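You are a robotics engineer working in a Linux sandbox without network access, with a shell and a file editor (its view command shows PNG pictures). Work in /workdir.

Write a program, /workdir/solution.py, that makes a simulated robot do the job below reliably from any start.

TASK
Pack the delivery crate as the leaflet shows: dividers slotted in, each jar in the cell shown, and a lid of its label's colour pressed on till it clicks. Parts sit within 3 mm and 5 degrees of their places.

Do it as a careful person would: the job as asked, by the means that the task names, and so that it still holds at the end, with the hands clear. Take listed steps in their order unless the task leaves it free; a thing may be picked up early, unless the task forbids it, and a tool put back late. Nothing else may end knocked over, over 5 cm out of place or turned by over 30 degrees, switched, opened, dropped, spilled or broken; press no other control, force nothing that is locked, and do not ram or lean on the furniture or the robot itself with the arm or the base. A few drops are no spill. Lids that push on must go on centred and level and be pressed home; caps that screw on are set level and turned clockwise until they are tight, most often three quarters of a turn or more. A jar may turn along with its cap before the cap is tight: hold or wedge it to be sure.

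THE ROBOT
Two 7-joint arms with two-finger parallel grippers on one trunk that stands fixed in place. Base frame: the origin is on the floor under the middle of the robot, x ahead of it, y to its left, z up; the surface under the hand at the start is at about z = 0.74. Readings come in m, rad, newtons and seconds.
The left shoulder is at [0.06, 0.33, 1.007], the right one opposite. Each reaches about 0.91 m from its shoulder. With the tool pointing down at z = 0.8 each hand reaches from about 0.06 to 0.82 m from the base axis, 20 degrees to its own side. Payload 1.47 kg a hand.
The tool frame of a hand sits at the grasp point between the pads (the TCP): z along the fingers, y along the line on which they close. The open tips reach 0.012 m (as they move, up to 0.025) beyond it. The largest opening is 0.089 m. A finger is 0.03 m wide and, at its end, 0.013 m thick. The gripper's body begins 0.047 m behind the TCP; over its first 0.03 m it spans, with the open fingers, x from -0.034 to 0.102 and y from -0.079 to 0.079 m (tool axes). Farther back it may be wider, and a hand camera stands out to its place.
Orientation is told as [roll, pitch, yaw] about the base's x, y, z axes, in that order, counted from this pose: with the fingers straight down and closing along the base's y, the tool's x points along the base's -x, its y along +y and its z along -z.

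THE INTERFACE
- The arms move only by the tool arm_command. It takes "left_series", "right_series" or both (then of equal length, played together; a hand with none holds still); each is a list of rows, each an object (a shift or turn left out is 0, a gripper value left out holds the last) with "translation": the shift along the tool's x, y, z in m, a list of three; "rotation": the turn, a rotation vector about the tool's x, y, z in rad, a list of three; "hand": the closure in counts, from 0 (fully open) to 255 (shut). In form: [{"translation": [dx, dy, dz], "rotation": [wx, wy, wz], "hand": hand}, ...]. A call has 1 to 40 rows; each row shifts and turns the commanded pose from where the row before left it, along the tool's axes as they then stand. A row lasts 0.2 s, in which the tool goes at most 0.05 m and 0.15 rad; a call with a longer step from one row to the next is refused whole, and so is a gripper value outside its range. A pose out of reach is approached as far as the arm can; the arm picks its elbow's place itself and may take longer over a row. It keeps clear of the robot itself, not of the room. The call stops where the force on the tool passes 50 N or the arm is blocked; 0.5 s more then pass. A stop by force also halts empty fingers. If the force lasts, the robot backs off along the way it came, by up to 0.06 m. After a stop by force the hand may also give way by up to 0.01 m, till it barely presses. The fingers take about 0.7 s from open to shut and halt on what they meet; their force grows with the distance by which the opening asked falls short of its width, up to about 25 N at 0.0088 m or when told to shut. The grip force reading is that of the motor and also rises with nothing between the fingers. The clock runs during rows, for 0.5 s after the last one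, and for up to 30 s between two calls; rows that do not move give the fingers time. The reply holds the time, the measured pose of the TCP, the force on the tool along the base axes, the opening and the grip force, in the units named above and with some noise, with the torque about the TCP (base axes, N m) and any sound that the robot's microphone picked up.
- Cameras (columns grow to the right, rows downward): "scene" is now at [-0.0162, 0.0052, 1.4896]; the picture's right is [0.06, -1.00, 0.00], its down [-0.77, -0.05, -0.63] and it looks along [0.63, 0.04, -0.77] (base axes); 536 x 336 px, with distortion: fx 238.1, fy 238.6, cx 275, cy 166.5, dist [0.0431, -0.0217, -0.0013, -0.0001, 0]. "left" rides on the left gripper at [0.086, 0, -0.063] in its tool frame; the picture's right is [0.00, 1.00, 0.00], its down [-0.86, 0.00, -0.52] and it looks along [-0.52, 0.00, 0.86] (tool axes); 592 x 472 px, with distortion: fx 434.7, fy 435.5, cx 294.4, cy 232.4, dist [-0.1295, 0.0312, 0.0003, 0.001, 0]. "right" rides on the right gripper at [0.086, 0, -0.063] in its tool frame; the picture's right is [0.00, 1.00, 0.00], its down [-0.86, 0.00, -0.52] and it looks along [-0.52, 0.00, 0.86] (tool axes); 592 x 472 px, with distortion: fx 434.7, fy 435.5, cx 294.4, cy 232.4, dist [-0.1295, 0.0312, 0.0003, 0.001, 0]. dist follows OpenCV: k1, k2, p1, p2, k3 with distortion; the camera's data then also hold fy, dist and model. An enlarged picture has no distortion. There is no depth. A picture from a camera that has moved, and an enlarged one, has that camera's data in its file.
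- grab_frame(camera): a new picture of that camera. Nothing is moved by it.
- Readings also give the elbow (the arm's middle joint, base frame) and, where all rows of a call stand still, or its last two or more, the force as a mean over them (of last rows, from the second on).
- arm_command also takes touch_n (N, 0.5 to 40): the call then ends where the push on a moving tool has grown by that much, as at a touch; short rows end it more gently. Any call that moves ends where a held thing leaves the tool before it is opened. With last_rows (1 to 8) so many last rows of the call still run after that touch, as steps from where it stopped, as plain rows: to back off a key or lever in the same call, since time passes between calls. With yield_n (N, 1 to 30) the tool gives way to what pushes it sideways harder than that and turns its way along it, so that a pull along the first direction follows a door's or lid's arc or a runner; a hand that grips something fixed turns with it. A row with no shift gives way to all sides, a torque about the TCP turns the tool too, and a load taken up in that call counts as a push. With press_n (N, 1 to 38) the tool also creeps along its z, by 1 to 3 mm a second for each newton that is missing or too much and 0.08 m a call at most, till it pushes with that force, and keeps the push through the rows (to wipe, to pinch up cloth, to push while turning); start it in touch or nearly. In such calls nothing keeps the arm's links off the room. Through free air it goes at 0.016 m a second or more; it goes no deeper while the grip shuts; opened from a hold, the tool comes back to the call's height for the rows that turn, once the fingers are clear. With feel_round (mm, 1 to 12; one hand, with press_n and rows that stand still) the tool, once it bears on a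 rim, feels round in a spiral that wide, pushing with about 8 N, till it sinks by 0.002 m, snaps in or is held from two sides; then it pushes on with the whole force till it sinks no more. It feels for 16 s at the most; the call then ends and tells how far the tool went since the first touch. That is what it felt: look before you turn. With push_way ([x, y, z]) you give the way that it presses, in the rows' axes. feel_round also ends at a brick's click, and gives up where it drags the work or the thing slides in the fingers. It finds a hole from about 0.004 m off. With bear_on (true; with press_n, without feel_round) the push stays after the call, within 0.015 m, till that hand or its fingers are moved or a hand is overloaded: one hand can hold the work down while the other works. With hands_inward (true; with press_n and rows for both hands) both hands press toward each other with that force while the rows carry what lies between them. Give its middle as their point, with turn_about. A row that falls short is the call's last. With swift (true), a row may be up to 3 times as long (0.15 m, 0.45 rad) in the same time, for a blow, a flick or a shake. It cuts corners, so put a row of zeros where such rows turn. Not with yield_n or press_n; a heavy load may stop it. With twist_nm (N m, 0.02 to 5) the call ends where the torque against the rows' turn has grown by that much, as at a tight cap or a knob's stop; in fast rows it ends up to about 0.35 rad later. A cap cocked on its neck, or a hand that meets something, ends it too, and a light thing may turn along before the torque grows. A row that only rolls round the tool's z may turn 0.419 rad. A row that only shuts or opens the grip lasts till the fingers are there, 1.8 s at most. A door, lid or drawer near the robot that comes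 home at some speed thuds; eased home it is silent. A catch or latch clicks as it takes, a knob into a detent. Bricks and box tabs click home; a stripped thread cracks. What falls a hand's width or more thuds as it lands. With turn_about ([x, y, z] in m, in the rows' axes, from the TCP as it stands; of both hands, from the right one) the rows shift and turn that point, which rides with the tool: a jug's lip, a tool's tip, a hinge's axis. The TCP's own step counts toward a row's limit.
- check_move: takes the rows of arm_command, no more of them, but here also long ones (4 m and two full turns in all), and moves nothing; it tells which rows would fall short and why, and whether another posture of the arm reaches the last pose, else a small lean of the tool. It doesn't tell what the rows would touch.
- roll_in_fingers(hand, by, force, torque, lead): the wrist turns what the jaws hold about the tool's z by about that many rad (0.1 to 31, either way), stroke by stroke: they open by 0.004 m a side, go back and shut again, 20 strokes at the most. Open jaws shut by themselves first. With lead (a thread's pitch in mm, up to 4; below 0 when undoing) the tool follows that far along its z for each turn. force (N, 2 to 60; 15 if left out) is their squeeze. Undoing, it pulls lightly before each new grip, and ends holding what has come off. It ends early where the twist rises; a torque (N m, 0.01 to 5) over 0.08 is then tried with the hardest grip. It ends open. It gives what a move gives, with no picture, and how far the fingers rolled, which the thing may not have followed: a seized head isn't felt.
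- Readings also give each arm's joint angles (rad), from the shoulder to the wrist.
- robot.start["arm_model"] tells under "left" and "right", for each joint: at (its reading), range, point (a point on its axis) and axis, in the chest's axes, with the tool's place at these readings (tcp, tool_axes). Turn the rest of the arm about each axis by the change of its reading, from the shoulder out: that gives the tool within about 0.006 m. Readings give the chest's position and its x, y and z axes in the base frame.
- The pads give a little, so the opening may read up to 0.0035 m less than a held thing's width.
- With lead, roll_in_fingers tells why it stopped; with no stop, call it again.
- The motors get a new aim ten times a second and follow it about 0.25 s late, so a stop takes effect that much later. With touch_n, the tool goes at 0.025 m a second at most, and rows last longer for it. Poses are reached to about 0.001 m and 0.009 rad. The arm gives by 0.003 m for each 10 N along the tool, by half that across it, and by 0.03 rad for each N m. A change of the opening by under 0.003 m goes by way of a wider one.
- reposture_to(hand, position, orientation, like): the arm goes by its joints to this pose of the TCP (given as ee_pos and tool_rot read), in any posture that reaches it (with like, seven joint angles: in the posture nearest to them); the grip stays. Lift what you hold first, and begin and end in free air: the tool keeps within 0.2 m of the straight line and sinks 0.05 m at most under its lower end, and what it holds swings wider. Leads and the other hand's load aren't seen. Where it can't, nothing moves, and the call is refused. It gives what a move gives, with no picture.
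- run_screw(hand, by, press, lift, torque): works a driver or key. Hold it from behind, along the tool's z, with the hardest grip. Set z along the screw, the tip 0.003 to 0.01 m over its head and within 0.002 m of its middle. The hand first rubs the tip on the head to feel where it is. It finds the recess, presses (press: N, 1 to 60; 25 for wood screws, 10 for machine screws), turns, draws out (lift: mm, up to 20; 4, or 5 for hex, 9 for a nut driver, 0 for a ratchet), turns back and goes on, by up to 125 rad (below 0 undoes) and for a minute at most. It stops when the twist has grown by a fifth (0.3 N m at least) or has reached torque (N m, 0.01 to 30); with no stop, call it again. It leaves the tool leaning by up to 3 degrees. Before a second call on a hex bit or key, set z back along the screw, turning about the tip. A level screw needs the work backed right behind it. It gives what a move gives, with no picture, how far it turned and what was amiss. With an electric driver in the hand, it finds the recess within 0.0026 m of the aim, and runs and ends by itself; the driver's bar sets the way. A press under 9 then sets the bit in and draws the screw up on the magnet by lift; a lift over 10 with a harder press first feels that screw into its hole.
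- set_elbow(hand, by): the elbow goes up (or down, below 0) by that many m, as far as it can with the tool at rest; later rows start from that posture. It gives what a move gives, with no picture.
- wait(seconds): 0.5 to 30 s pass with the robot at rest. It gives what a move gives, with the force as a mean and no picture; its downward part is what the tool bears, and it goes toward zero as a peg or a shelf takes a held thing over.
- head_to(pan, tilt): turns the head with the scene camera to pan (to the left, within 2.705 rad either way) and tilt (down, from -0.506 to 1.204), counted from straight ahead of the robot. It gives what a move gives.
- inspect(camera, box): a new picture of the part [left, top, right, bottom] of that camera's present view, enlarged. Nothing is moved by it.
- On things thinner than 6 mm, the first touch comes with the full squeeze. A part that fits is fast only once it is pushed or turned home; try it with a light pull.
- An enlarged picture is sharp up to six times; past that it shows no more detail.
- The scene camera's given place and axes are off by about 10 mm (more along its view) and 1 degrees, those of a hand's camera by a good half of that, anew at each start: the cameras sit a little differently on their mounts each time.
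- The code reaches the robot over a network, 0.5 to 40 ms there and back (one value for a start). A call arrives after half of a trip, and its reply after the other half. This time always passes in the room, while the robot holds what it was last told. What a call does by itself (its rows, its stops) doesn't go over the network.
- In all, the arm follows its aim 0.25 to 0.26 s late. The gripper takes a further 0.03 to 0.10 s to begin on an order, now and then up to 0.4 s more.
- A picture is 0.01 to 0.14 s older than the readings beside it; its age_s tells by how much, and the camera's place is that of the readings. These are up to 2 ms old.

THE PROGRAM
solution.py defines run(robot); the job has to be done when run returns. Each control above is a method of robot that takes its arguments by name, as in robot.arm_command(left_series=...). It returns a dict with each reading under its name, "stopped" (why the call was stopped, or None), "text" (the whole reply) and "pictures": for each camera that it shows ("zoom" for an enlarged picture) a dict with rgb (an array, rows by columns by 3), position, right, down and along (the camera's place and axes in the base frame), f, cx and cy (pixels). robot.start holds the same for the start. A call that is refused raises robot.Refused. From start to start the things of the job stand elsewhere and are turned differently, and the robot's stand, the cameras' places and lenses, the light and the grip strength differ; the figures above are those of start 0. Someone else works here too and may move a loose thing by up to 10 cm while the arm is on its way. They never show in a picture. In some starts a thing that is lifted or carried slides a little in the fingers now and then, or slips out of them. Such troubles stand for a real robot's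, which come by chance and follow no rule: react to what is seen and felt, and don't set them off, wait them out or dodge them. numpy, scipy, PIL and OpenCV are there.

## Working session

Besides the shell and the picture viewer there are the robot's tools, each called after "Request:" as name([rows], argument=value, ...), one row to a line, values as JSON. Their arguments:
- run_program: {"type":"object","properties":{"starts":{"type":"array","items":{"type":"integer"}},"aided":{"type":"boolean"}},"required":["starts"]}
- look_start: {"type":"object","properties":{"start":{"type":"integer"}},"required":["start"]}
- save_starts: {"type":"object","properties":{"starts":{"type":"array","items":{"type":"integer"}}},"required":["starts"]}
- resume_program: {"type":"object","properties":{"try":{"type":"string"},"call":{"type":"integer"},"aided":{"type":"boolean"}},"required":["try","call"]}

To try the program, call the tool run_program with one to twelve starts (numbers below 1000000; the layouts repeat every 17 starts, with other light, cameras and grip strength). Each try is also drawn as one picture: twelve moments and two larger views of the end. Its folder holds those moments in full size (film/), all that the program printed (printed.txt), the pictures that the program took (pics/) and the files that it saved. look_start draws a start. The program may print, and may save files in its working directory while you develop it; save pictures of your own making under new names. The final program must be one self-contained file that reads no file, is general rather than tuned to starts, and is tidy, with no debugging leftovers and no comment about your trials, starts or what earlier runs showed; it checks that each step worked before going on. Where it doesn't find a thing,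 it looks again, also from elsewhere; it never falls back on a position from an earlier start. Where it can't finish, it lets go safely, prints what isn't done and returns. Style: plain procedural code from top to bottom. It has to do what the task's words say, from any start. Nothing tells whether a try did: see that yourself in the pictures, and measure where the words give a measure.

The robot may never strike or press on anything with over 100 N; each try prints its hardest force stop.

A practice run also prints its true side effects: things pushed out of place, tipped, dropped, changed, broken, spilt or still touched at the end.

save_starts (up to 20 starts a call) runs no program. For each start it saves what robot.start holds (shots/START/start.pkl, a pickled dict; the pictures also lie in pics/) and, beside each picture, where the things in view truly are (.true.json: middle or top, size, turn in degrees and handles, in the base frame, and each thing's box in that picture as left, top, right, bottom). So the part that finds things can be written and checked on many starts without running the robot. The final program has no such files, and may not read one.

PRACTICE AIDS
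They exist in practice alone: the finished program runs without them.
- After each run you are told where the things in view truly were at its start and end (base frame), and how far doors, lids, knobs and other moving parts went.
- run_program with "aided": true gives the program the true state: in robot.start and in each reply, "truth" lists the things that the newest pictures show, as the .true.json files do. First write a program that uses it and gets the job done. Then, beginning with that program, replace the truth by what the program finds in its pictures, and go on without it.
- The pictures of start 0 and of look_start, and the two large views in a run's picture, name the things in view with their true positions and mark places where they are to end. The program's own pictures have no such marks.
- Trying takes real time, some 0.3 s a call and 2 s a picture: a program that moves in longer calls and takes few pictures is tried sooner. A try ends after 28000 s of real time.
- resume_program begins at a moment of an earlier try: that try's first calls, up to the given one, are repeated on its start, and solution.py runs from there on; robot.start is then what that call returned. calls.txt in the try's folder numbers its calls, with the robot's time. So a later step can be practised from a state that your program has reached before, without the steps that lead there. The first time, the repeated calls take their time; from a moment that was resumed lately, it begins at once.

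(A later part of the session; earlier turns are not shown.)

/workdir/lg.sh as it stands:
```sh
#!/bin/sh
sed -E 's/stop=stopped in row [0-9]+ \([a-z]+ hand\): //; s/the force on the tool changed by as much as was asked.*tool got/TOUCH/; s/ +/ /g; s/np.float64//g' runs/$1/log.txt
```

View /workdir/tmp/a.png

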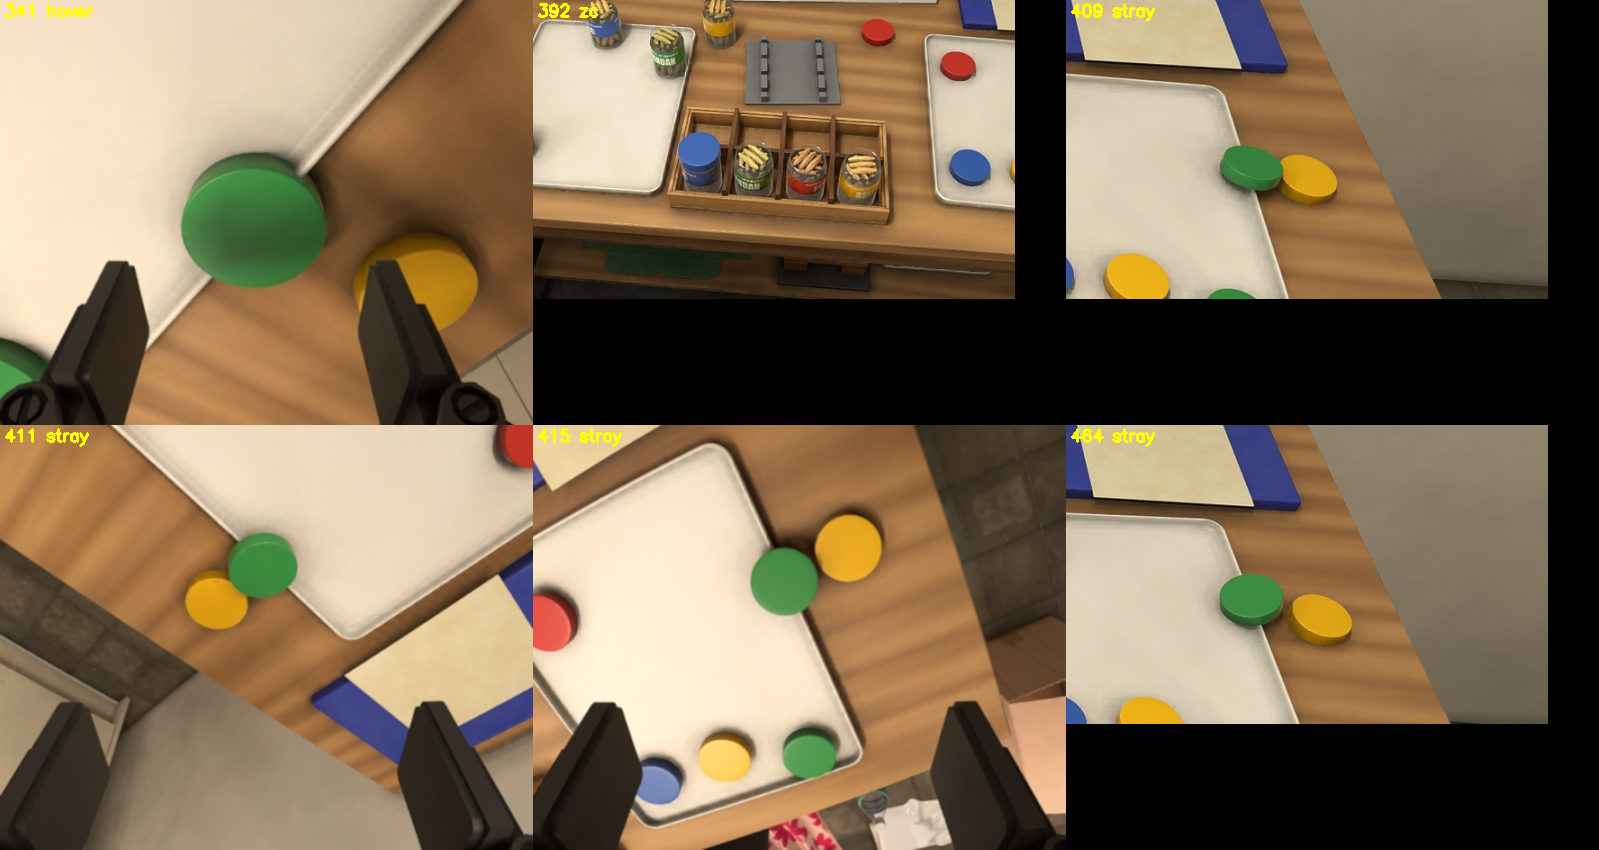

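Request:
run_program(starts=[340,341,342,343,345,347,349,351,352,353,354,355])

```text
start 340: the program ran to its end; ended at 387 s after 190 calls; force stops 0; side effects: none; picture: runs/021_start340/film.png
truly, at the start (base frame, m): delivery crate middle [0.499, -0.06, 0.759], turned -90.0 degrees; long divider middle [0.646, -0.05, 0.767], turned -90.0 degrees; short divider middle [0.682, -0.05, 0.767], turned -90.0 degrees; short divider middle [0.718, -0.05, 0.767], turned -90.0 degrees; short divider middle [0.754, -0.05, 0.767], turned -90.0 degrees; yellow label jar middle [0.735, 0.366, 0.783], turned 79.0 degrees; red label jar middle [0.486, 0.28, 0.783], turned 96.0 degrees; green label jar middle [0.714, 0.077, 0.779], turned -83.0 degrees; blue label jar middle [0.674, 0.47, 0.779], turned -47.0 degrees; green label jar middle [0.61, 0.278, 0.783], turned 160.0 degrees; yellow label jar middle [0.7, 0.265, 0.783], turned -65.0 degrees; blue label jar middle [0.71, 0.186, 0.783], turned -95.0 degrees; red label jar middle [0.455, 0.449, 0.779], turned 95.0 degrees; yellow jar lid middle [0.471, -0.337, 0.751], turned -179.0 degrees; red jar lid middle [0.702, -0.188, 0.747], turned 75.0 degrees; green jar lid middle [0.626, -0.301, 0.751], turned -6.0 degrees
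truly, at the end (base frame, m): delivery crate middle [0.499, -0.06, 0.759], turned -90.0 degrees; long divider middle [0.498, -0.059, 0.769], turned -90.0 degrees; short divider middle [0.499, 0.011, 0.769], turned -180.0 degrees; short divider middle [0.499, -0.06, 0.769], turned 180.0 degrees; short divider middle [0.754, -0.054, 0.767], turned -89.0 degrees; yellow label jar middle [0.735, 0.366, 0.783], turned 79.0 degrees; red label jar middle [0.486, 0.28, 0.783], turned 96.0 degrees; green label jar middle [0.714, 0.077, 0.779], turned -83.0 degrees; blue label jar middle [0.674, 0.47, 0.779], turned -47.0 degrees; green label jar middle [0.61, 0.278, 0.783], turned 160.0 degrees; yellow label jar middle [0.7, 0.265, 0.783], turned -65.0 degrees; blue label jar middle [0.71, 0.186, 0.783], turned -95.0 degrees; red label jar middle [0.455, 0.449, 0.779], turned 95.0 degrees; yellow jar lid middle [0.471, -0.337, 0.751], turned -179.0 degrees; red jar lid middle [0.702, -0.188, 0.747], turned 75.0 degrees; green jar lid middle [0.626, -0.301, 0.751], turned -6.0 degrees
Stopped because the short divider cannot be passed to the other hand. Not done: short divider 3, the back row's blue jar, the back row's green jar, the back row's red jar, the back row's yellow jar, the back row's yellow lid, the back row's red lid, the back row's green lid, the back row's blue lid, the front row's red jar, the front row's blue jar, the front row's yellow jar, the front row's green jar, the front row's green lid, the front row's yellow lid, the front row's blue lid, the front row's red lid, the last check.

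start 341: the program ran to its end; ended at 1413 s after 698 calls; force stops 0; side effects: none; picture: runs/021_start341/film.png
truly, at the start (base frame, m): delivery crate middle [0.52, -0.05, 0.759], turned -90.0 degrees; long divider middle [0.638, -0.045, 0.767], turned -93.0 degrees; short divider middle [0.674, -0.047, 0.767], turned -93.0 degrees; short divider middle [0.71, -0.049, 0.767], turned -93.0 degrees; short divider middle [0.746, -0.051, 0.767], turned -93.0 degrees; yellow label jar middle [0.737, 0.171, 0.783], turned 13.0 degrees; red label jar middle [0.48, 0.343, 0.783], turned -117.0 degrees; green label jar middle [0.812, 0.011, 0.779], turned -168.0 degrees; blue label jar middle [0.469, 0.185, 0.783], turned 88.0 degrees; green label jar middle [0.684, 0.277, 0.783], turned -101.0 degrees; yellow label jar middle [0.7, 0.368, 0.783], turned 126.0 degrees; blue label jar middle [0.51, 0.48, 0.779], turned 140.0 degrees; red label jar middle [0.685, 0.473, 0.779], turned -23.0 degrees; yellow jar lid middle [0.494, -0.432, 0.751], turned -85.0 degrees; red jar lid middle [0.747, -0.186, 0.747], turned 57.0 degrees; green jar lid middle [0.726, -0.4, 0.751], turned 27.0 degrees
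truly, at the end (base frame, m): delivery crate middle [0.519, -0.05, 0.759], turned -90.0 degrees; long divider middle [0.519, -0.051, 0.769], turned -90.0 degrees; short divider middle [0.519, 0.019, 0.769], turned 180.0 degrees; short divider middle [0.518, -0.051, 0.769], turned 180.0 degrees; short divider middle [0.518, -0.12, 0.769], turned -180.0 degrees; yellow label jar middle [0.485, -0.016, 0.787], turned 12.0 degrees; red label jar middle [0.555, -0.015, 0.787], turned -116.0 degrees; green label jar middle [0.485, 0.055, 0.787], turned 101.0 degrees; blue label jar middle [0.555, -0.155, 0.787], turned 68.0 degrees; green label jar middle [0.554, -0.085, 0.787], turned -131.0 degrees; yellow label jar middle [0.554, 0.054, 0.787], turned 125.0 degrees; blue label jar middle [0.485, -0.085, 0.787], turned 140.0 degrees; red label jar middle [0.485, -0.155, 0.787], turned -23.0 degrees; yellow jar lid middle [0.554, 0.054, 0.822], turned -64.0 degrees; red jar lid middle [0.485, -0.155, 0.822], turned 57.0 degrees; green jar lid middle [0.554, -0.085, 0.822], turned 58.0 degrees
The crate is packed.

start 342: the program ran to its end; ended at 1280 s after 666 calls; force stops 0; side effects: none; picture: runs/021_start342/film.png
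truly, at the start (base frame, m): delivery crate middle [0.509, -0.009, 0.759], turned -91.0 degrees; long divider middle [0.64, 0.012, 0.767], turned -83.0 degrees; short divider middle [0.676, 0.017, 0.767], turned -83.0 degrees; short divider middle [0.712, 0.021, 0.767], turned -83.0 degrees; short divider middle [0.747, 0.026, 0.767], turned -83.0 degrees; yellow label jar middle [0.597, 0.4, 0.783], turned 58.0 degrees; red label jar middle [0.69, 0.401, 0.783], turned 93.0 degrees; green label jar middle [0.916, 0.236, 0.779], turned 174.0 degrees; blue label jar middle [0.496, 0.219, 0.783], turned -4.0 degrees; green label jar middle [0.453, 0.478, 0.779], turned 57.0 degrees; yellow label jar middle [0.7, 0.315, 0.783], turned -65.0 degrees; blue label jar middle [0.6, 0.231, 0.783], turned -115.0 degrees; red label jar middle [0.522, 0.312, 0.783], turned 92.0 degrees; yellow jar lid middle [0.5, -0.315, 0.751], turned -90.0 degrees; red jar lid middle [0.603, -0.234, 0.751], turned -138.0 degrees; green jar lid middle [0.718, -0.512, 0.747], turned -25.0 degrees
truly, at the end (base frame, m): delivery crate middle [0.509, -0.01, 0.759], turned -91.0 degrees; long divider middle [0.508, -0.01, 0.769], turned -91.0 degrees; short divider middle [0.509, 0.06, 0.769], turned -1.0 degrees; short divider middle [0.508, -0.01, 0.769], turned -1.0 degrees; short divider middle [0.507, -0.08, 0.769], turned -1.0 degrees; yellow label jar middle [0.545, 0.095, 0.787], turned 57.0 degrees; red label jar middle [0.473, -0.113, 0.787], turned 115.0 degrees; green label jar middle [0.475, 0.095, 0.787], turned 173.0 degrees; blue label jar middle [0.543, -0.115, 0.787], turned -4.0 degrees; green label jar middle [0.544, -0.045, 0.787], turned 57.0 degrees; yellow label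 jar middle [0.473, 0.026, 0.787], turned -65.0 degrees; blue label jar middle [0.474, -0.044, 0.787], turned -116.0 degrees; red label jar middle [0.544, 0.025, 0.787], turned 92.0 degrees; yellow jar lid middle [0.545, 0.095, 0.822], turned -90.0 degrees; red jar lid middle [0.544, 0.025, 0.822], turned -139.0 degrees; green jar lid middle [0.475, 0.095, 0.822], turned -26.0 degrees
The crate is packed.

start 343: the program ran to its end; ended at 1405 s after 690 calls; force stops 0; side effects: none; picture: runs/021_start343/film.png
truly, at the start (base frame, m): delivery crate middle [0.505, 0.039, 0.759], turned -88.0 degrees; long divider middle [0.646, 0.05, 0.767], turned -90.0 degrees; short divider middle [0.682, 0.05, 0.767], turned -90.0 degrees; short divider middle [0.718, 0.05, 0.767], turned -90.0 degrees; short divider middle [0.754, 0.05, 0.767], turned -90.0 degrees; yellow label jar middle [0.6, 0.365, 0.783], turned -115.0 degrees; red label jar middle [0.46, 0.562, 0.779], turned 63.0 degrees; green label jar middle [0.759, 0.197, 0.779], turned 177.0 degrees; blue label jar middle [0.505, 0.269, 0.783], turned 125.0 degrees; green label jar middle [0.644, 0.453, 0.783], turned 8.0 degrees; yellow label jar middle [0.722, 0.281, 0.783], turned 21.0 degrees; blue label jar middle [0.6, 0.281, 0.783], turned -115.0 degrees; red label jar middle [0.569, 0.465, 0.783], turned -173.0 degrees; yellow jar lid middle [0.627, -0.493, 0.747], turned 52.0 degrees; red jar lid middle [0.76, -0.08, 0.747], turned -81.0 degrees; green jar lid middle [0.689, -0.366, 0.751], turned 18.0 degrees
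truly, at the end (base frame, m): delivery crate middle [0.505, 0.039, 0.759], turned -88.0 degrees; long divider middle [0.505, 0.04, 0.769], turned -87.0 degrees; short divider middle [0.502, 0.11, 0.769], turned 2.0 degrees; short divider middle [0.504, 0.039, 0.769], turned 2.0 degrees; short divider middle [0.508, -0.03, 0.769], turned 2.0 degrees; yellow label jar middle [0.535, 0.146, 0.787], turned -113.0 degrees; red label jar middle [0.538, 0.076, 0.787], turned 65.0 degrees; green label jar middle [0.465, 0.143, 0.787], turned -92.0 degrees; blue label jar middle [0.544, -0.064, 0.787], turned 127.0 degrees; green label jar middle [0.541, 0.006, 0.787], turned 11.0 degrees; yellow label jar middle [0.468, 0.073, 0.787], turned 23.0 degrees; blue label jar middle [0.47, 0.002, 0.787], turned -120.0 degrees; red label jar middle [0.474, -0.068, 0.787], turned -170.0 degrees; yellow jar lid middle [0.535, 0.146, 0.822], turned 47.0 degrees; red jar lid middle [0.474, -0.068, 0.822], turned -79.0 degrees; green jar lid middle [0.465, 0.143, 0.822], turned -26.0 degrees
The crate is packed.

start 345: the program ran to its end; ended at 1571 s after 805 calls; force stops 0; side effects: none; picture: runs/021_start345/film.png
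truly, at the start (base frame, m): delivery crate middle [0.467, 0.04, 0.759], turned -88.0 degrees; long divider middle [0.587, 0.051, 0.767], turned -87.0 degrees; short divider middle [0.623, 0.053, 0.767], turned -87.0 degrees; short divider middle [0.659, 0.055, 0.767], turned -87.0 degrees; short divider middle [0.695, 0.057, 0.767], turned -87.0 degrees; yellow label jar middle [0.82, 0.325, 0.779], turned -124.0 degrees; red label jar middle [0.521, 0.364, 0.783], turned -99.0 degrees; green label jar middle [0.77, 0.139, 0.779], turned 91.0 degrees; blue label jar middle [0.643, 0.347, 0.783], turned 88.0 degrees; green label jar middle [0.457, 0.462, 0.783], turned -66.0 degrees; yellow label jar middle [0.593, 0.451, 0.783], turned -176.0 degrees; blue label jar middle [0.55, 0.26, 0.783], turned 74.0 degrees; red label jar middle [0.685, 0.564, 0.779], turned -26.0 degrees; yellow jar lid middle [0.429, -0.191, 0.751], turned -67.0 degrees; red jar lid middle [0.759, -0.116, 0.747], turned -30.0 degrees; green jar lid middle [0.494, -0.453, 0.747], turned -137.0 degrees
truly, at the end (base frame, m): delivery crate middle [0.467, 0.041, 0.759], turned -88.0 degrees; long divider middle [0.466, 0.041, 0.769], turned -88.0 degrees; short divider middle [0.464, 0.111, 0.769], turned 2.0 degrees; short divider middle [0.466, 0.041, 0.769], turned 2.0 degrees; short divider middle [0.468, -0.029, 0.769], turned 2.0 degrees; yellow label jar middle [0.43, 0.074, 0.787], turned -160.0 degrees; red label jar middle [0.5, 0.076, 0.787], turned -97.0 degrees; green label jar middle [0.427, 0.145, 0.787], turned 85.0 degrees; blue label jar middle [0.432, 0.003, 0.787], turned 88.0 degrees; green label jar middle [0.503, 0.007, 0.787], turned -65.0 degrees; yellow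 label jar middle [0.497, 0.146, 0.787], turned -173.0 degrees; blue label jar middle [0.505, -0.063, 0.787], turned 76.0 degrees; red label jar middle [0.434, -0.066, 0.787], turned -17.0 degrees; yellow jar lid middle [0.497, 0.146, 0.822], turned -102.0 degrees; red jar lid middle [0.434, -0.066, 0.822], turned -28.0 degrees; green jar lid middle [0.427, 0.145, 0.822], turned -135.0 degrees
The crate is packed.

start 347: the program ran to its end; ended at 1359 s after 663 calls; force stops 0; side effects: none; picture: runs/021_start347/film.png
truly, at the start (base frame, m): delivery crate middle [0.525, 0.043, 0.759], turned -96.0 degrees; long divider middle [0.646, 0.05, 0.767], turned -90.0 degrees; short divider middle [0.682, 0.05, 0.767], turned -90.0 degrees; short divider middle [0.718, 0.05, 0.767], turned -90.0 degrees; short divider middle [0.754, 0.05, 0.767], turned -90.0 degrees; yellow label jar middle [0.819, 0.318, 0.779], turned -162.0 degrees; red label jar middle [0.461, 0.461, 0.783], turned -42.0 degrees; green label jar middle [0.73, 0.183, 0.779], turned 95.0 degrees; blue label jar middle [0.699, 0.474, 0.783], turned -140.0 degrees; green label jar middle [0.555, 0.488, 0.783], turned 109.0 degrees; yellow label jar middle [0.609, 0.393, 0.783], turned 38.0 degrees; blue label jar middle [0.463, 0.296, 0.783], turned -47.0 degrees; red label jar middle [0.484, 0.383, 0.783], turned -89.0 degrees; yellow jar lid middle [0.521, -0.259, 0.751], turned -64.0 degrees; red jar lid middle [0.666, -0.161, 0.751], turned 71.0 degrees; green jar lid middle [0.757, -0.102, 0.747], turned 36.0 degrees
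truly, at the end (base frame, m): delivery crate middle [0.525, 0.043, 0.759], turned -96.0 degrees; long divider middle [0.525, 0.043, 0.769], turned -96.0 degrees; short divider middle [0.532, 0.112, 0.769], turned -6.0 degrees; short divider middle [0.525, 0.042, 0.769], turned -6.0 degrees; short divider middle [0.518, -0.027, 0.769], turned -5.0 degrees; yellow label jar middle [0.493, 0.08, 0.787], turned -123.0 degrees; red label jar middle [0.562, 0.073, 0.787], turned -45.0 degrees; green label jar middle [0.5, 0.151, 0.787], turned 93.0 degrees; blue label jar middle [0.487, 0.012, 0.787], turned -146.0 degrees; green label jar middle [0.556, 0.004, 0.787], turned 103.0 degrees; yellow label jar middle [0.568, 0.143, 0.787], turned 33.0 degrees; blue label jar middle [0.549, -0.065, 0.787], turned -46.0 degrees; red label jar middle [0.48, -0.058, 0.787], turned -86.0 degrees; yellow jar lid middle [0.493, 0.08, 0.822], turned -70.0 degrees; red jar lid middle [0.562, 0.073, 0.822], turned 73.0 degrees; green jar lid middle [0.5, 0.151, 0.822], turned 11.0 degrees
The crate is packed.

start 349: the program ran to its end; ended at 1527 s after 741 calls; force stops 0; side effects: none; picture: runs/021_start349/film.png
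truly, at the start (base frame, m): delivery crate middle [0.518, -0.059, 0.759], turned -90.0 degrees; long divider middle [0.646, -0.05, 0.767], turned -90.0 degrees; short divider middle [0.682, -0.05, 0.767], turned -90.0 degrees; short divider middle [0.718, -0.05, 0.767], turned -90.0 degrees; short divider middle [0.754, -0.05, 0.767], turned -90.0 degrees; yellow label jar middle [0.686, 0.365, 0.783], turned -139.0 degrees; red label jar middle [0.5, 0.349, 0.783], turned -90.0 degrees; green label jar middle [0.506, 0.445, 0.779], turned -161.0 degrees; blue label jar middle [0.656, 0.278, 0.783], turned 24.0 degrees; green label jar middle [0.81, 0.206, 0.779], turned -3.0 degrees; yellow label jar middle [0.737, 0.083, 0.779], turned 134.0 degrees; blue label jar middle [0.614, 0.159, 0.783], turned -143.0 degrees; red label jar middle [0.576, 0.336, 0.783], turned 174.0 degrees; yellow jar lid middle [0.584, -0.463, 0.751], turned -17.0 degrees; red jar lid middle [0.813, -0.273, 0.747], turned 176.0 degrees; green jar lid middle [0.729, -0.199, 0.747], turned 150.0 degrees
truly, at the end (base frame, m): delivery crate middle [0.518, -0.059, 0.759], turned -90.0 degrees; long divider middle [0.518, -0.059, 0.769], turned -90.0 degrees; short divider middle [0.518, 0.011, 0.769], turned -180.0 degrees; short divider middle [0.519, -0.059, 0.769], turned -180.0 degrees; short divider middle [0.518, -0.129, 0.769], turned -180.0 degrees; yellow label jar middle [0.552, 0.047, 0.787], turned -145.0 degrees; red label jar middle [0.553, -0.023, 0.787], turned -90.0 degrees; green label jar middle [0.553, -0.095, 0.787], turned -168.0 degrees; blue label jar middle [0.484, -0.094, 0.787], turned 29.0 degrees; green label jar middle [0.482, 0.045, 0.787], turned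 49.0 degrees; yellow label jar middle [0.483, -0.025, 0.787], turned -136.0 degrees; blue label jar middle [0.553, -0.163, 0.787], turned -142.0 degrees; red label jar middle [0.483, -0.165, 0.787], turned -179.0 degrees; yellow jar lid middle [0.552, 0.047, 0.822], turned -17.0 degrees; red jar lid middle [0.483, -0.165, 0.822], turned 121.0 degrees; green jar lid middle [0.553, -0.095, 0.822], turned 148.0 degrees
The crate is packed.

start 351: the program ran to its end; ended at 1304 s after 646 calls; force stops 0; side effects: none; picture: runs/021_start351/film.png
truly, at the start (base frame, m): delivery crate middle [0.484, 0.035, 0.759], turned -91.0 degrees; long divider middle [0.596, 0.05, 0.767], turned -90.0 degrees; short divider middle [0.632, 0.05, 0.767], turned -90.0 degrees; short divider middle [0.668, 0.05, 0.767], turned -90.0 degrees; short divider middle [0.704, 0.05, 0.767], turned -90.0 degrees; yellow label jar middle [0.633, 0.564, 0.779], turned -29.0 degrees; red label jar middle [0.442, 0.432, 0.783], turned -124.0 degrees; green label jar middle [0.54, 0.444, 0.783], turned -170.0 degrees; blue label jar middle [0.431, 0.276, 0.783], turned -61.0 degrees; green label jar middle [0.655, 0.35, 0.783], turned 119.0 degrees; yellow label jar middle [0.448, 0.579, 0.779], turned -68.0 degrees; blue label jar middle [0.548, 0.353, 0.783], turned -147.0 degrees; red label jar middle [0.64, 0.437, 0.783], turned -79.0 degrees; yellow jar lid middle [0.442, -0.255, 0.751], turned -17.0 degrees; red jar lid middle [0.628, -0.481, 0.747], turned -110.0 degrees; green jar lid middle [0.643, -0.181, 0.751], turned -44.0 degrees
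truly, at the end (base frame, m): delivery crate middle [0.484, 0.035, 0.759], turned -91.0 degrees; long divider middle [0.484, 0.034, 0.769], turned -91.0 degrees; short divider middle [0.484, 0.104, 0.769], turned -1.0 degrees; short divider middle [0.484, 0.034, 0.769], turned -1.0 degrees; short divider middle [0.484, -0.036, 0.769], turned -1.0 degrees; yellow label jar middle [0.449, 0.07, 0.787], turned -30.0 degrees; red label jar middle [0.52, 0.069, 0.787], turned -125.0 degrees; green label jar middle [0.518, 0.0, 0.787], turned -171.0 degrees; blue label jar middle [0.516, -0.07, 0.787], turned -63.0 degrees; green label jar middle [0.45, 0.141, 0.787], turned -153.0 degrees; yellow label jar middle [0.519, 0.14, 0.787], turned -74.0 degrees; blue label jar middle [0.447, 0.0, 0.787], turned 122.0 degrees; red label jar middle [0.447, -0.07, 0.787], turned -72.0 degrees; yellow jar lid middle [0.519, 0.14, 0.822], turned -11.0 degrees; red jar lid middle [0.52, 0.069, 0.822], turned -95.0 degrees; green jar lid middle [0.518, 0.0, 0.822], turned -43.0 degrees
The crate is packed.

start 352: the program ran to its end; ended at 1530 s after 771 calls; force stops 0; side effects: none; picture: runs/021_start352/film.png
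truly, at the start (base frame, m): delivery crate middle [0.513, -0.054, 0.759], turned -91.0 degrees; long divider middle [0.644, -0.045, 0.767], turned -88.0 degrees; short divider middle [0.68, -0.044, 0.767], turned -88.0 degrees; short divider middle [0.716, -0.042, 0.767], turned -88.0 degrees; short divider middle [0.752, -0.041, 0.767], turned -88.0 degrees; yellow label jar middle [0.73, 0.453, 0.779], turned -1.0 degrees; red label jar middle [0.5, 0.327, 0.783], turned 32.0 degrees; green label jar middle [0.66, 0.175, 0.783], turned -166.0 degrees; blue label jar middle [0.488, 0.466, 0.779], turned -143.0 degrees; green label jar middle [0.741, 0.349, 0.783], turned 104.0 degrees; yellow label jar middle [0.477, 0.176, 0.783], turned 140.0 degrees; blue label jar middle [0.824, 0.14, 0.779], turned -9.0 degrees; red label jar middle [0.602, 0.272, 0.783], turned 178.0 degrees; yellow jar lid middle [0.571, -0.369, 0.751], turned 8.0 degrees; red jar lid middle [0.799, -0.192, 0.747], turned 51.0 degrees; green jar lid middle [0.472, -0.456, 0.751], turned 5.0 degrees
truly, at the end (base frame, m): delivery crate middle [0.513, -0.054, 0.759], turned -91.0 degrees; long divider middle [0.513, -0.054, 0.769], turned -91.0 degrees; short divider middle [0.515, 0.016, 0.769], turned 179.0 degrees; short divider middle [0.514, -0.054, 0.769], turned 179.0 degrees; short divider middle [0.513, -0.124, 0.769], turned 179.0 degrees; yellow label jar middle [0.479, -0.019, 0.787], turned -2.0 degrees; red label jar middle [0.549, -0.02, 0.787], turned 32.0 degrees; green label jar middle [0.548, -0.091, 0.787], turned -168.0 degrees; blue label jar middle [0.547, -0.159, 0.787], turned -145.0 degrees; green label jar middle [0.48, 0.051, 0.787], turned 103.0 degrees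; yellow label jar middle [0.549, 0.05, 0.787], turned 140.0 degrees; blue label jar middle [0.478, -0.088, 0.787], turned -10.0 degrees; red label jar middle [0.476, -0.158, 0.787], turned -175.0 degrees; yellow jar lid middle [0.479, -0.019, 0.822], turned 7.0 degrees; red jar lid middle [0.476, -0.158, 0.822], turned 50.0 degrees; green jar lid middle [0.48, 0.051, 0.822], turned 2.0 degrees
The crate is packed.

start 353: the program ran to its end; ended at 1411 s after 714 calls; force stops 0; side effects: none; picture: runs/021_start353/film.png
truly, at the start (base frame, m): delivery crate middle [0.448, -0.062, 0.759], turned -88.0 degrees; long divider middle [0.6, -0.044, 0.767], turned -99.0 degrees; short divider middle [0.635, -0.05, 0.767], turned -99.0 degrees; short divider middle [0.671, -0.056, 0.767], turned -99.0 degrees; short divider middle [0.706, -0.062, 0.767], turned -99.0 degrees; yellow label jar middle [0.672, 0.356, 0.783], turned -130.0 degrees; red label jar middle [0.449, 0.348, 0.783], turned -38.0 degrees; green label jar middle [0.632, 0.157, 0.783], turned 178.0 degrees; blue label jar middle [0.488, 0.183, 0.783], turned 141.0 degrees; green label jar middle [0.564, 0.29, 0.783], turned 137.0 degrees; yellow label jar middle [0.676, 0.252, 0.783], turned -67.0 degrees; blue label jar middle [0.627, 0.473, 0.779], turned -16.0 degrees; red label jar middle [0.477, 0.259, 0.783], turned -92.0 degrees; yellow jar lid middle [0.536, -0.374, 0.751], turned 9.0 degrees; red jar lid middle [0.77, -0.198, 0.747], turned -91.0 degrees; green jar lid middle [0.635, -0.261, 0.751], turned 82.0 degrees
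truly, at the end (base frame, m): delivery crate middle [0.448, -0.062, 0.759], turned -88.0 degrees; long divider middle [0.448, -0.062, 0.769], turned -88.0 degrees; short divider middle [0.445, 0.008, 0.769], turned -178.0 degrees; short divider middle [0.448, -0.062, 0.769], turned -178.0 degrees; short divider middle [0.45, -0.132, 0.769], turned -178.0 degrees; yellow label jar middle [0.478, 0.046, 0.787], turned -127.0 degrees; red label jar middle [0.481, -0.025, 0.787], turned -35.0 degrees; green label jar middle [0.409, 0.041, 0.787], turned 90.0 degrees; blue label jar middle [0.487, -0.165, 0.787], turned 143.0 degrees; green label jar middle [0.484, -0.096, 0.787], turned 140.0 degrees; yellow label jar middle [0.411, -0.027, 0.787], turned -65.0 degrees; blue label jar middle [0.412, -0.099, 0.787], turned -103.0 degrees; red label jar middle [0.416, -0.167, 0.787], turned -90.0 degrees; yellow jar lid middle [0.478, 0.046, 0.822], turned 4.0 degrees; red jar lid middle [0.416, -0.167, 0.822], turned -170.0 degrees; green jar lid middle [0.409, 0.041, 0.822], turned 46.0 degrees
The crate is packed.

start 354: the program ran to its end; ended at 2035 s after 934 calls; force stops 0; side effects: none; picture: runs/021_start354/film.png
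truly, at the start (base frame, m): delivery crate middle [0.499, 0.017, 0.759], turned 89.0 degrees; long divider middle [0.638, 0.008, 0.767], turned -85.0 degrees; short divider middle [0.673, 0.011, 0.767], turned -85.0 degrees; short divider middle [0.709, 0.014, 0.767], turned -85.0 degrees; short divider middle [0.745, 0.017, 0.767], turned -85.0 degrees; yellow label jar middle [0.593, 0.347, 0.783], turned -163.0 degrees; red label jar middle [0.5, 0.399, 0.783], turned -90.0 degrees; green label jar middle [0.681, 0.209, 0.783], turned 163.0 degrees; blue label jar middle [0.737, 0.327, 0.783], turned 128.0 degrees; green label jar middle [0.596, 0.483, 0.779], turned 152.0 degrees; yellow label jar middle [0.76, 0.139, 0.779], turned -78.0 degrees; blue label jar middle [0.591, 0.218, 0.783], turned -64.0 degrees; red label jar middle [0.479, 0.28, 0.783], turned 66.0 degrees; yellow jar lid middle [0.5, -0.315, 0.751], turned -90.0 degrees; red jar lid middle [0.7, -0.231, 0.751], turned -90.0 degrees; green jar lid middle [0.646, -0.448, 0.752], turned 0.0 degrees
truly, at the end (base frame, m): delivery crate middle [0.499, 0.017, 0.759], turned 89.0 degrees; long divider middle [0.498, 0.017, 0.769], turned -91.0 degrees; short divider middle [0.497, -0.054, 0.769], turned -1.0 degrees; short divider middle [0.498, 0.017, 0.769], turned -1.0 degrees; short divider middle [0.499, 0.087, 0.769], turned -1.0 degrees; yellow label jar middle [0.462, -0.087, 0.787], turned -136.0 degrees; red label jar middle [0.534, 0.121, 0.787], turned 179.0 degrees; green label jar middle [0.534, -0.089, 0.787], turned -166.0 degrees; blue label jar middle [0.533, 0.05, 0.787], turned 36.0 degrees; green label jar middle [0.464, 0.051, 0.787], turned 151.0 degrees; yellow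 label jar middle [0.533, -0.019, 0.787], turned -169.0 degrees; blue label jar middle [0.465, 0.123, 0.787], turned -65.0 degrees; red label jar middle [0.464, -0.018, 0.787], turned 64.0 degrees; yellow jar lid middle [0.462, -0.087, 0.822], turned -92.0 degrees; red jar lid middle [0.464, -0.018, 0.822], turned -92.0 degrees; green jar lid middle [0.464, 0.051, 0.822], turned 16.0 degrees
The crate is packed.

start 355: the program ran to its end; ended at 964 s after 328 calls; force stops 0; side effects: none; picture: runs/021_start355/film.png
truly, at the start (base frame, m): delivery crate middle [0.494, -0.056, 0.759], turned -89.0 degrees; long divider middle [0.646, -0.05, 0.767], turned -90.0 degrees; short divider middle [0.682, -0.05, 0.767], turned -90.0 degrees; short divider middle [0.718, -0.05, 0.767], turned -90.0 degrees; short divider middle [0.754, -0.05, 0.767], turned -90.0 degrees; yellow label jar middle [0.6, 0.265, 0.783], turned -115.0 degrees; red label jar middle [0.479, 0.346, 0.783], turned 26.0 degrees; green label jar middle [0.67, 0.347, 0.783], turned 76.0 degrees; blue label jar middle [0.714, 0.083, 0.779], turned 140.0 degrees; green label jar middle [0.571, 0.362, 0.783], turned -178.0 degrees; yellow label jar middle [0.583, 0.485, 0.779], turned -76.0 degrees; blue label jar middle [0.6, 0.181, 0.783], turned -115.0 degrees; red label jar middle [0.505, 0.237, 0.783], turned 41.0 degrees; yellow jar lid middle [0.473, -0.437, 0.751], turned 8.0 degrees; red jar lid middle [0.769, -0.19, 0.747], turned 128.0 degrees; green jar lid middle [0.588, -0.295, 0.751], turned 40.0 degrees
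truly, at the end (base frame, m): delivery crate middle [0.494, -0.056, 0.759], turned -89.0 degrees; long divider middle [0.605, -0.015, 0.743], turned -89.0 degrees; short divider middle [0.682, -0.05, 0.767], turned -90.0 degrees; short divider middle [0.718, -0.05, 0.767], turned -90.0 degrees; short divider middle [0.754, -0.05, 0.767], turned -90.0 degrees; yellow label jar middle [0.6, 0.265, 0.783], turned -115.0 degrees; red label jar middle [0.479, 0.346, 0.783], turned 26.0 degrees; green label jar middle [0.67, 0.347, 0.783], turned 76.0 degrees; blue label jar middle [0.714, 0.083, 0.779], turned 140.0 degrees; green label jar middle [0.571, 0.362, 0.783], turned -178.0 degrees; yellow label jar middle [0.583, 0.485, 0.779], turned -76.0 degrees; blue label jar middle [0.6, 0.181, 0.783], turned -115.0 degrees; red label jar middle [0.505, 0.237, 0.783], turned 41.0 degrees; yellow jar lid middle [0.473, -0.437, 0.751], turned 8.0 degrees; red jar lid middle [0.769, -0.19, 0.747], turned 128.0 degrees; green jar lid middle [0.588, -0.295, 0.751], turned 40.0 degrees
Stopped because there is no way to grip the long divider. Not done: the long divider, short divider 1, short divider 2, short divider 3, the back row's blue jar, the back row's green jar, the back row's red jar, the back row's yellow jar, the back row's yellow lid, the back row's red lid, the back row's green lid, the back row's blue lid, the front row's red jar, the front row's blue jar, the front row's yellow jar, the front row's green jar, the front row's green lid, the front row's yellow lid, the front row's blue lid, the front row's red lid, the last check.
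```

```bash
cd /workdir; ./lg.sh 021_start340 | grep -v -E "found|tray | short \[|   at " | cut -c1-190 | tail -42; echo; ./lg.sh 021_start355 | grep -v -E "found|tray | short \[" | cut -c1-200 | tail -60
```

```text
 236.9 #116 crate [ 0.19 -0.03 0.06] [0.91 0.97]
 236.9 #116 thing short divider [-0.13 0.43 -0.06 0.02 -0.03 0.1 ] [0.98 0.88] z 747.9
 236.9 #116 PLACED short divider None [-0.06 0.64 0. 0.05 0.03] 0.6 0.2
 243.1 #118 thing short divider [ 0.46 -0.76 0.03 -0.01 -0.06 0.19] [0.93] z 745.9
 243.1 #118 grasp short divider None right [719.89 -85.38 790.15] lean 5 yaw -90 room 6.1
 251.7 #122 thing short divider [-0.76 0.17 -0.01 -0. -0. 0.17] [0.93] z 745.9
 258.9 #126 shut [-0.43 -0.21 -0.03] stop=None F=[0.38, -0.17, 0.21] T=[-0.01, 0.01, -0.03] w=5.7 g=21 
 268.3 #131 crate [-0.21 -0.12 -0.04] [0.93 0.99]
 269.6 #132 try 0.0 0 [ 0.27 0.08 44.35 -0.03 0.06 -0.08]
 272.9 #134 at 0.038 [-0.33 -0.32 37.95] False 0.01 F=[-0.12, 0.02, -0.2] T=[0.02, -0.0
 277.3 #136 at 0.024 [ 0.27 0.48 23.45] False -0.01 F=[-0.12, -0.02, -0.33] T=[-0.01, 0
 280.8 #138 at 0.016 [-0.03 -0.42 15.85] False 0.01 F=[0.05, -0.01, -0.33] T=[0.0, -0.0
 284.8 #140 at 0.005 [-0.23 -0.22 4.65] False 0.01 F=[0.39, -0.06, -0.64] T=[0.01, -0.
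 287.1 #141 floor [-0.23 0.08 0.35] True
 294.8 #147 crate [0.01 0.04 0.05] [0.94 0.97]
 294.8 #147 thing short divider [-0.14 0.02 -0.01 0. -0.05 0.08] [0.98 0.89] z 748.0
 294.8 #147 PLACED short divider None [-0.19 0.11 0.06 -0.08 -0.01] 0.2 0.1
 299.4 #149 thing short divider [-0.56 -0.28 0. -0. -0.05 0.39] [0.9] z 745.9
 299.4 #149 grasp short divider None right [755.1 -96.88 792.99] lean 35 yaw -89 room 6.5
 308.6 #153 thing short divider [-0.41 -0.67 -0.02 -0. 0.18 0.06] [0.96] z 745.9
 315.9 #157 shut [ 0.01 -0.79 0.48] stop=None F=[0.29, -0.09, 0.21] T=[0.02, -0.01, -0.02] w=6.1 g=21 
 326.1 #162 crate [-0.51 0.21 -0.12] [0.95 0.96]
 328.2 #164 try 0.0 0 [ 0.26 -0.28 44.74 0.09 0.01 0.12]
 331.5 #167 at 0.038 [ 0.36 0.02 44.44] True -0.00 F=[-0.29, 0.04, 0.22] T=[-0.01, 0.0
 340.3 #171 stay [0.4] 0.08
 340.3 #171 moved [ -0.01 -1.76 -18.87 -2.3 -0.03 -0. ] [0.82] [0.4] 0.54
 340.3 #171 moved [ 0.04 0.05 -0.16 0.37 -0.02 0.04] [0.83] [0.82] 0.54
 340.3 #171 moved [-0.07 -0.27 0.23 -0.53 0.04 -0.07] [0.84] [0.83] 0.54
 340.3 #171 held [ 3.13 0.01 -19.01 0.03 -4.05 -0.01] [0.84]
 350.0 #172 TROUBLE there is no room for the hand None 
 357.3 #177 crate [ 0.34 -0.22 0.1 ] [0.96]
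 357.3 #177 TROUBLE the short divider cannot be passed to the other hand None 
 357.3 #178 crate [ 0. 0. -0.] [0.96]
 357.3 #178 TROUBLE the short divider cannot be passed to the other hand None 
 357.3 #179 crate [-0. -0. 0.] [0.96]
 357.3 #179 TROUBLE the short divider cannot be passed to the other hand None 
 357.3 #180 crate [ 0. 0. -0.] [0.96]
 357.3 #180 TROUBLE the short divider cannot be passed to the other hand None 
 357.3 #181 crate [-0. -0. -0.] [0.96]
 357.3 #181 TROUBLE the short divider cannot be passed to the other hand None 
 357.3 #182 crate [-0. 0. 0.] [0.96]
 357.3 #182 TROUBLE the short divider cannot be passed to the other hand None 

 67.0 #36 cal [494.09 -55.91 739.93 0. 0. -89.11] [0.94 0.98 0.92 0.82 0.97 0.96 0.97 0.98 0.93 0.98 0.98]
 67.0 #36 balance [1.1 1. 0.91] [1.12 1. 0.94] [1.03 1. 1. ]
 67.0 #36 dots 0.49061844 0.08202189
 67.0 #37 plan ['yellow', 'red', 'green', 'blue', 'green', 'yellow', 'blue', 'red'] [869.81 19.36 742. -22.89 22.92 -87.94]
 67.0 #38 rack [646.49 -50.2 746.02 -0. -0.04 -90.09] 0.9860759493670886
 67.0 #39 crate [ 0.01 0.04 -0.01] [0.97]
 67.0 #39 thing long divider [ 0.03 0.05 -0.01 -0. -0.02 -0.02] [0.95] z 746.0
 67.0 #39 thing short divider [ 0.06 -0.04 0.01 0. -0. 0.05] [0.94] z 746.0
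 67.0 #39 thing short divider [ 0.02 -0.1 0.01 -0. -0. 0.01] [0.98] z 746.1
 67.0 #39 thing short divider [-0.04 -0. 0. -0. -0. 0.03] [1.] z 746.1
 156.3 #67 thing long divider [-0.37 0.31 -0.03 0. 0.01 0.06] [0.92] z 746.0
 156.3 #67 grasp long divider None right [646.15 -49.83 786.98] lean 0 yaw -90 room 8.0
 163.8 #71 thing long divider [0.19 0.03 0.02 0. 0.02 0.05] [0.94] z 746.0
 170.9 #75 shut [ 1.09 0.84 -0.28] stop=None F=[-0.37, -0.18, 0.13] T=[0.0, -0.01, 0.01] w=5.9 g=23 
 173.8 #76 SLIP long divider [645.53 -50.2 851.3 -0.11 0.11 -90.2 ] the held thing left the tool; the commanded pose is now the measured one F=[-0.2, 0.0, 0.1] T=[0.01, 0.0, -0.02] w=0.0 g=19 
 173.8 #76 TROUBLE it slipped out of the fingers stopped in row 10 (right hand): the held thing left the tool; the commanded pose is now the measured one 
 182.3 #81 crate [ 0.03 0.02 -0.01] [0.98]
 182.3 #81 thing short divider [ 0.21 -0.01 0.01 0. -0.02 0.02] [0.96] z 746.1
 182.3 #81 thing short divider [ 0.2 0.05 0.01 -0. -0. -0.01] [0.99] z 746.1
 182.3 #81 thing short divider [ 0.22 -0.02 0.01 -0. 0. 0.03] [1.] z 746.1
 257.9 #111 shove long divider [627.02 -47.85 743.22 -70.32 -71.22 68.69] [-0.01 1. 0. ] 0.03 right [ 608.85 -209.05 745.19] 14.323944878270606
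 298.9 #117 rests [-0.23 0.42 2.82 -0.12 -0.31 0.05] TOUCH F=[-1.0, 0.8, -1.1] T=[0.07, 0.01, -0.05] w=0.0 g=19 
 299.7 #118 from [0.17 0.32 4.32]
 302.8 #119 shoved [-0.93 35.72 5.12] None
 329.0 #132 shove long divider [627.11 -46.29 744.34 72.18 -71.8 -66.52] [ 0.01 -1. 0. ] 0.03 right [605.23 114.46 749.66] 14.323944878270632
 375.3 #143 from [ 1.35 -0.02 0.15]
 378.4 #144 shoved [ -0.05 -36.12 -0.55] None
 402.0 #156 shove long divider [627.52 -47.07 744.79 -71.83 -72.14 68.19] [-0.01 1. 0. ] 0.03 right [ 609.19 -208.27 745.19] 14.32394487827058
 431.6 #161 from [0.19 0.46 0.35]
 434.7 #162 shoved [-0.31 37.26 -0.05] None
 458.1 #173 TROUBLE there is no way to grip the long divider None 
 484.1 #179 crate [ 0.06 -0. 0.01] [0.98]
 484.1 #179 thing short divider [ 0.05 0.07 0.01 0. -0.01 0. ] [0.96] z 746.1
 484.1 #179 thing short divider [ 0.07 -0.13 0.01 -0. -0. 0.01] [0.98] z 746.1
 484.1 #179 thing short divider [ 0.06 0.05 0.01 -0. 0. 0.02] [0.99] z 746.1
 559.2 #211 TROUBLE there is no way to grip the long divider None 
 577.7 #214 crate [-0.03 0.02 0. ] [0.98]
 577.7 #214 thing short divider [-0.03 -0.03 0.01 0. -0.02 0.01] [0.96] z 746.1
 577.7 #214 thing short divider [-0.04 0.13 0. -0. -0. -0. ] [0.98] z 746.1
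 577.7 #214 thing short divider [-0.05 0.01 0. -0. -0. 0.01] [0.99] z 746.1
 652.4 #241 TROUBLE there is no way to grip the long divider None 
 676.5 #245 crate [-0.03 -0.02 -0.01] [0.97]
 676.5 #245 thing short divider [-0.03 -0.02 0.01 0. -0.01 -0. ] [0.96] z 746.1
 676.5 #245 thing short divider [-0.04 -0.01 0. -0. -0. -0.01] [0.99] z 746.1
 676.5 #245 thing short divider [-0.03 -0.05 0. -0. -0. 0. ] [1.] z 746.1
 746.3 #274 TROUBLE there is no way to grip the long divider None 
 769.9 #278 crate [ 0. -0.03 -0.01] [0.97]
 769.9 #278 thing short divider [-0. -0.02 0.01 0. -0.01 -0.01] [0.95] z 746.1
 769.9 #278 thing short divider [ 0. -0.03 0. -0. -0. -0. ] [1.] z 746.1
 769.9 #278 thing short divider [-0.01 -0.05 0. -0. -0. -0. ] [1.] z 746.1
 842.0 #301 TROUBLE there is no way to grip the long divider None 
 868.6 #304 crate [0.01 0.06 0. ] [0.97]
 868.6 #304 thing short divider [-0. 0.04 0.01 -0. -0.01 0.01] [0.96] z 746.1
 868.6 #304 thing short divider [-0.01 -0.04 0. -0. -0. 0.01] [0.99] z 746.1
 868.6 #304 thing short divider [-0.02 0.13 0.01 -0. -0. 0. ] [1.] z 746.1
 948.0 #327 TROUBLE there is no way to grip the long divider None 
```

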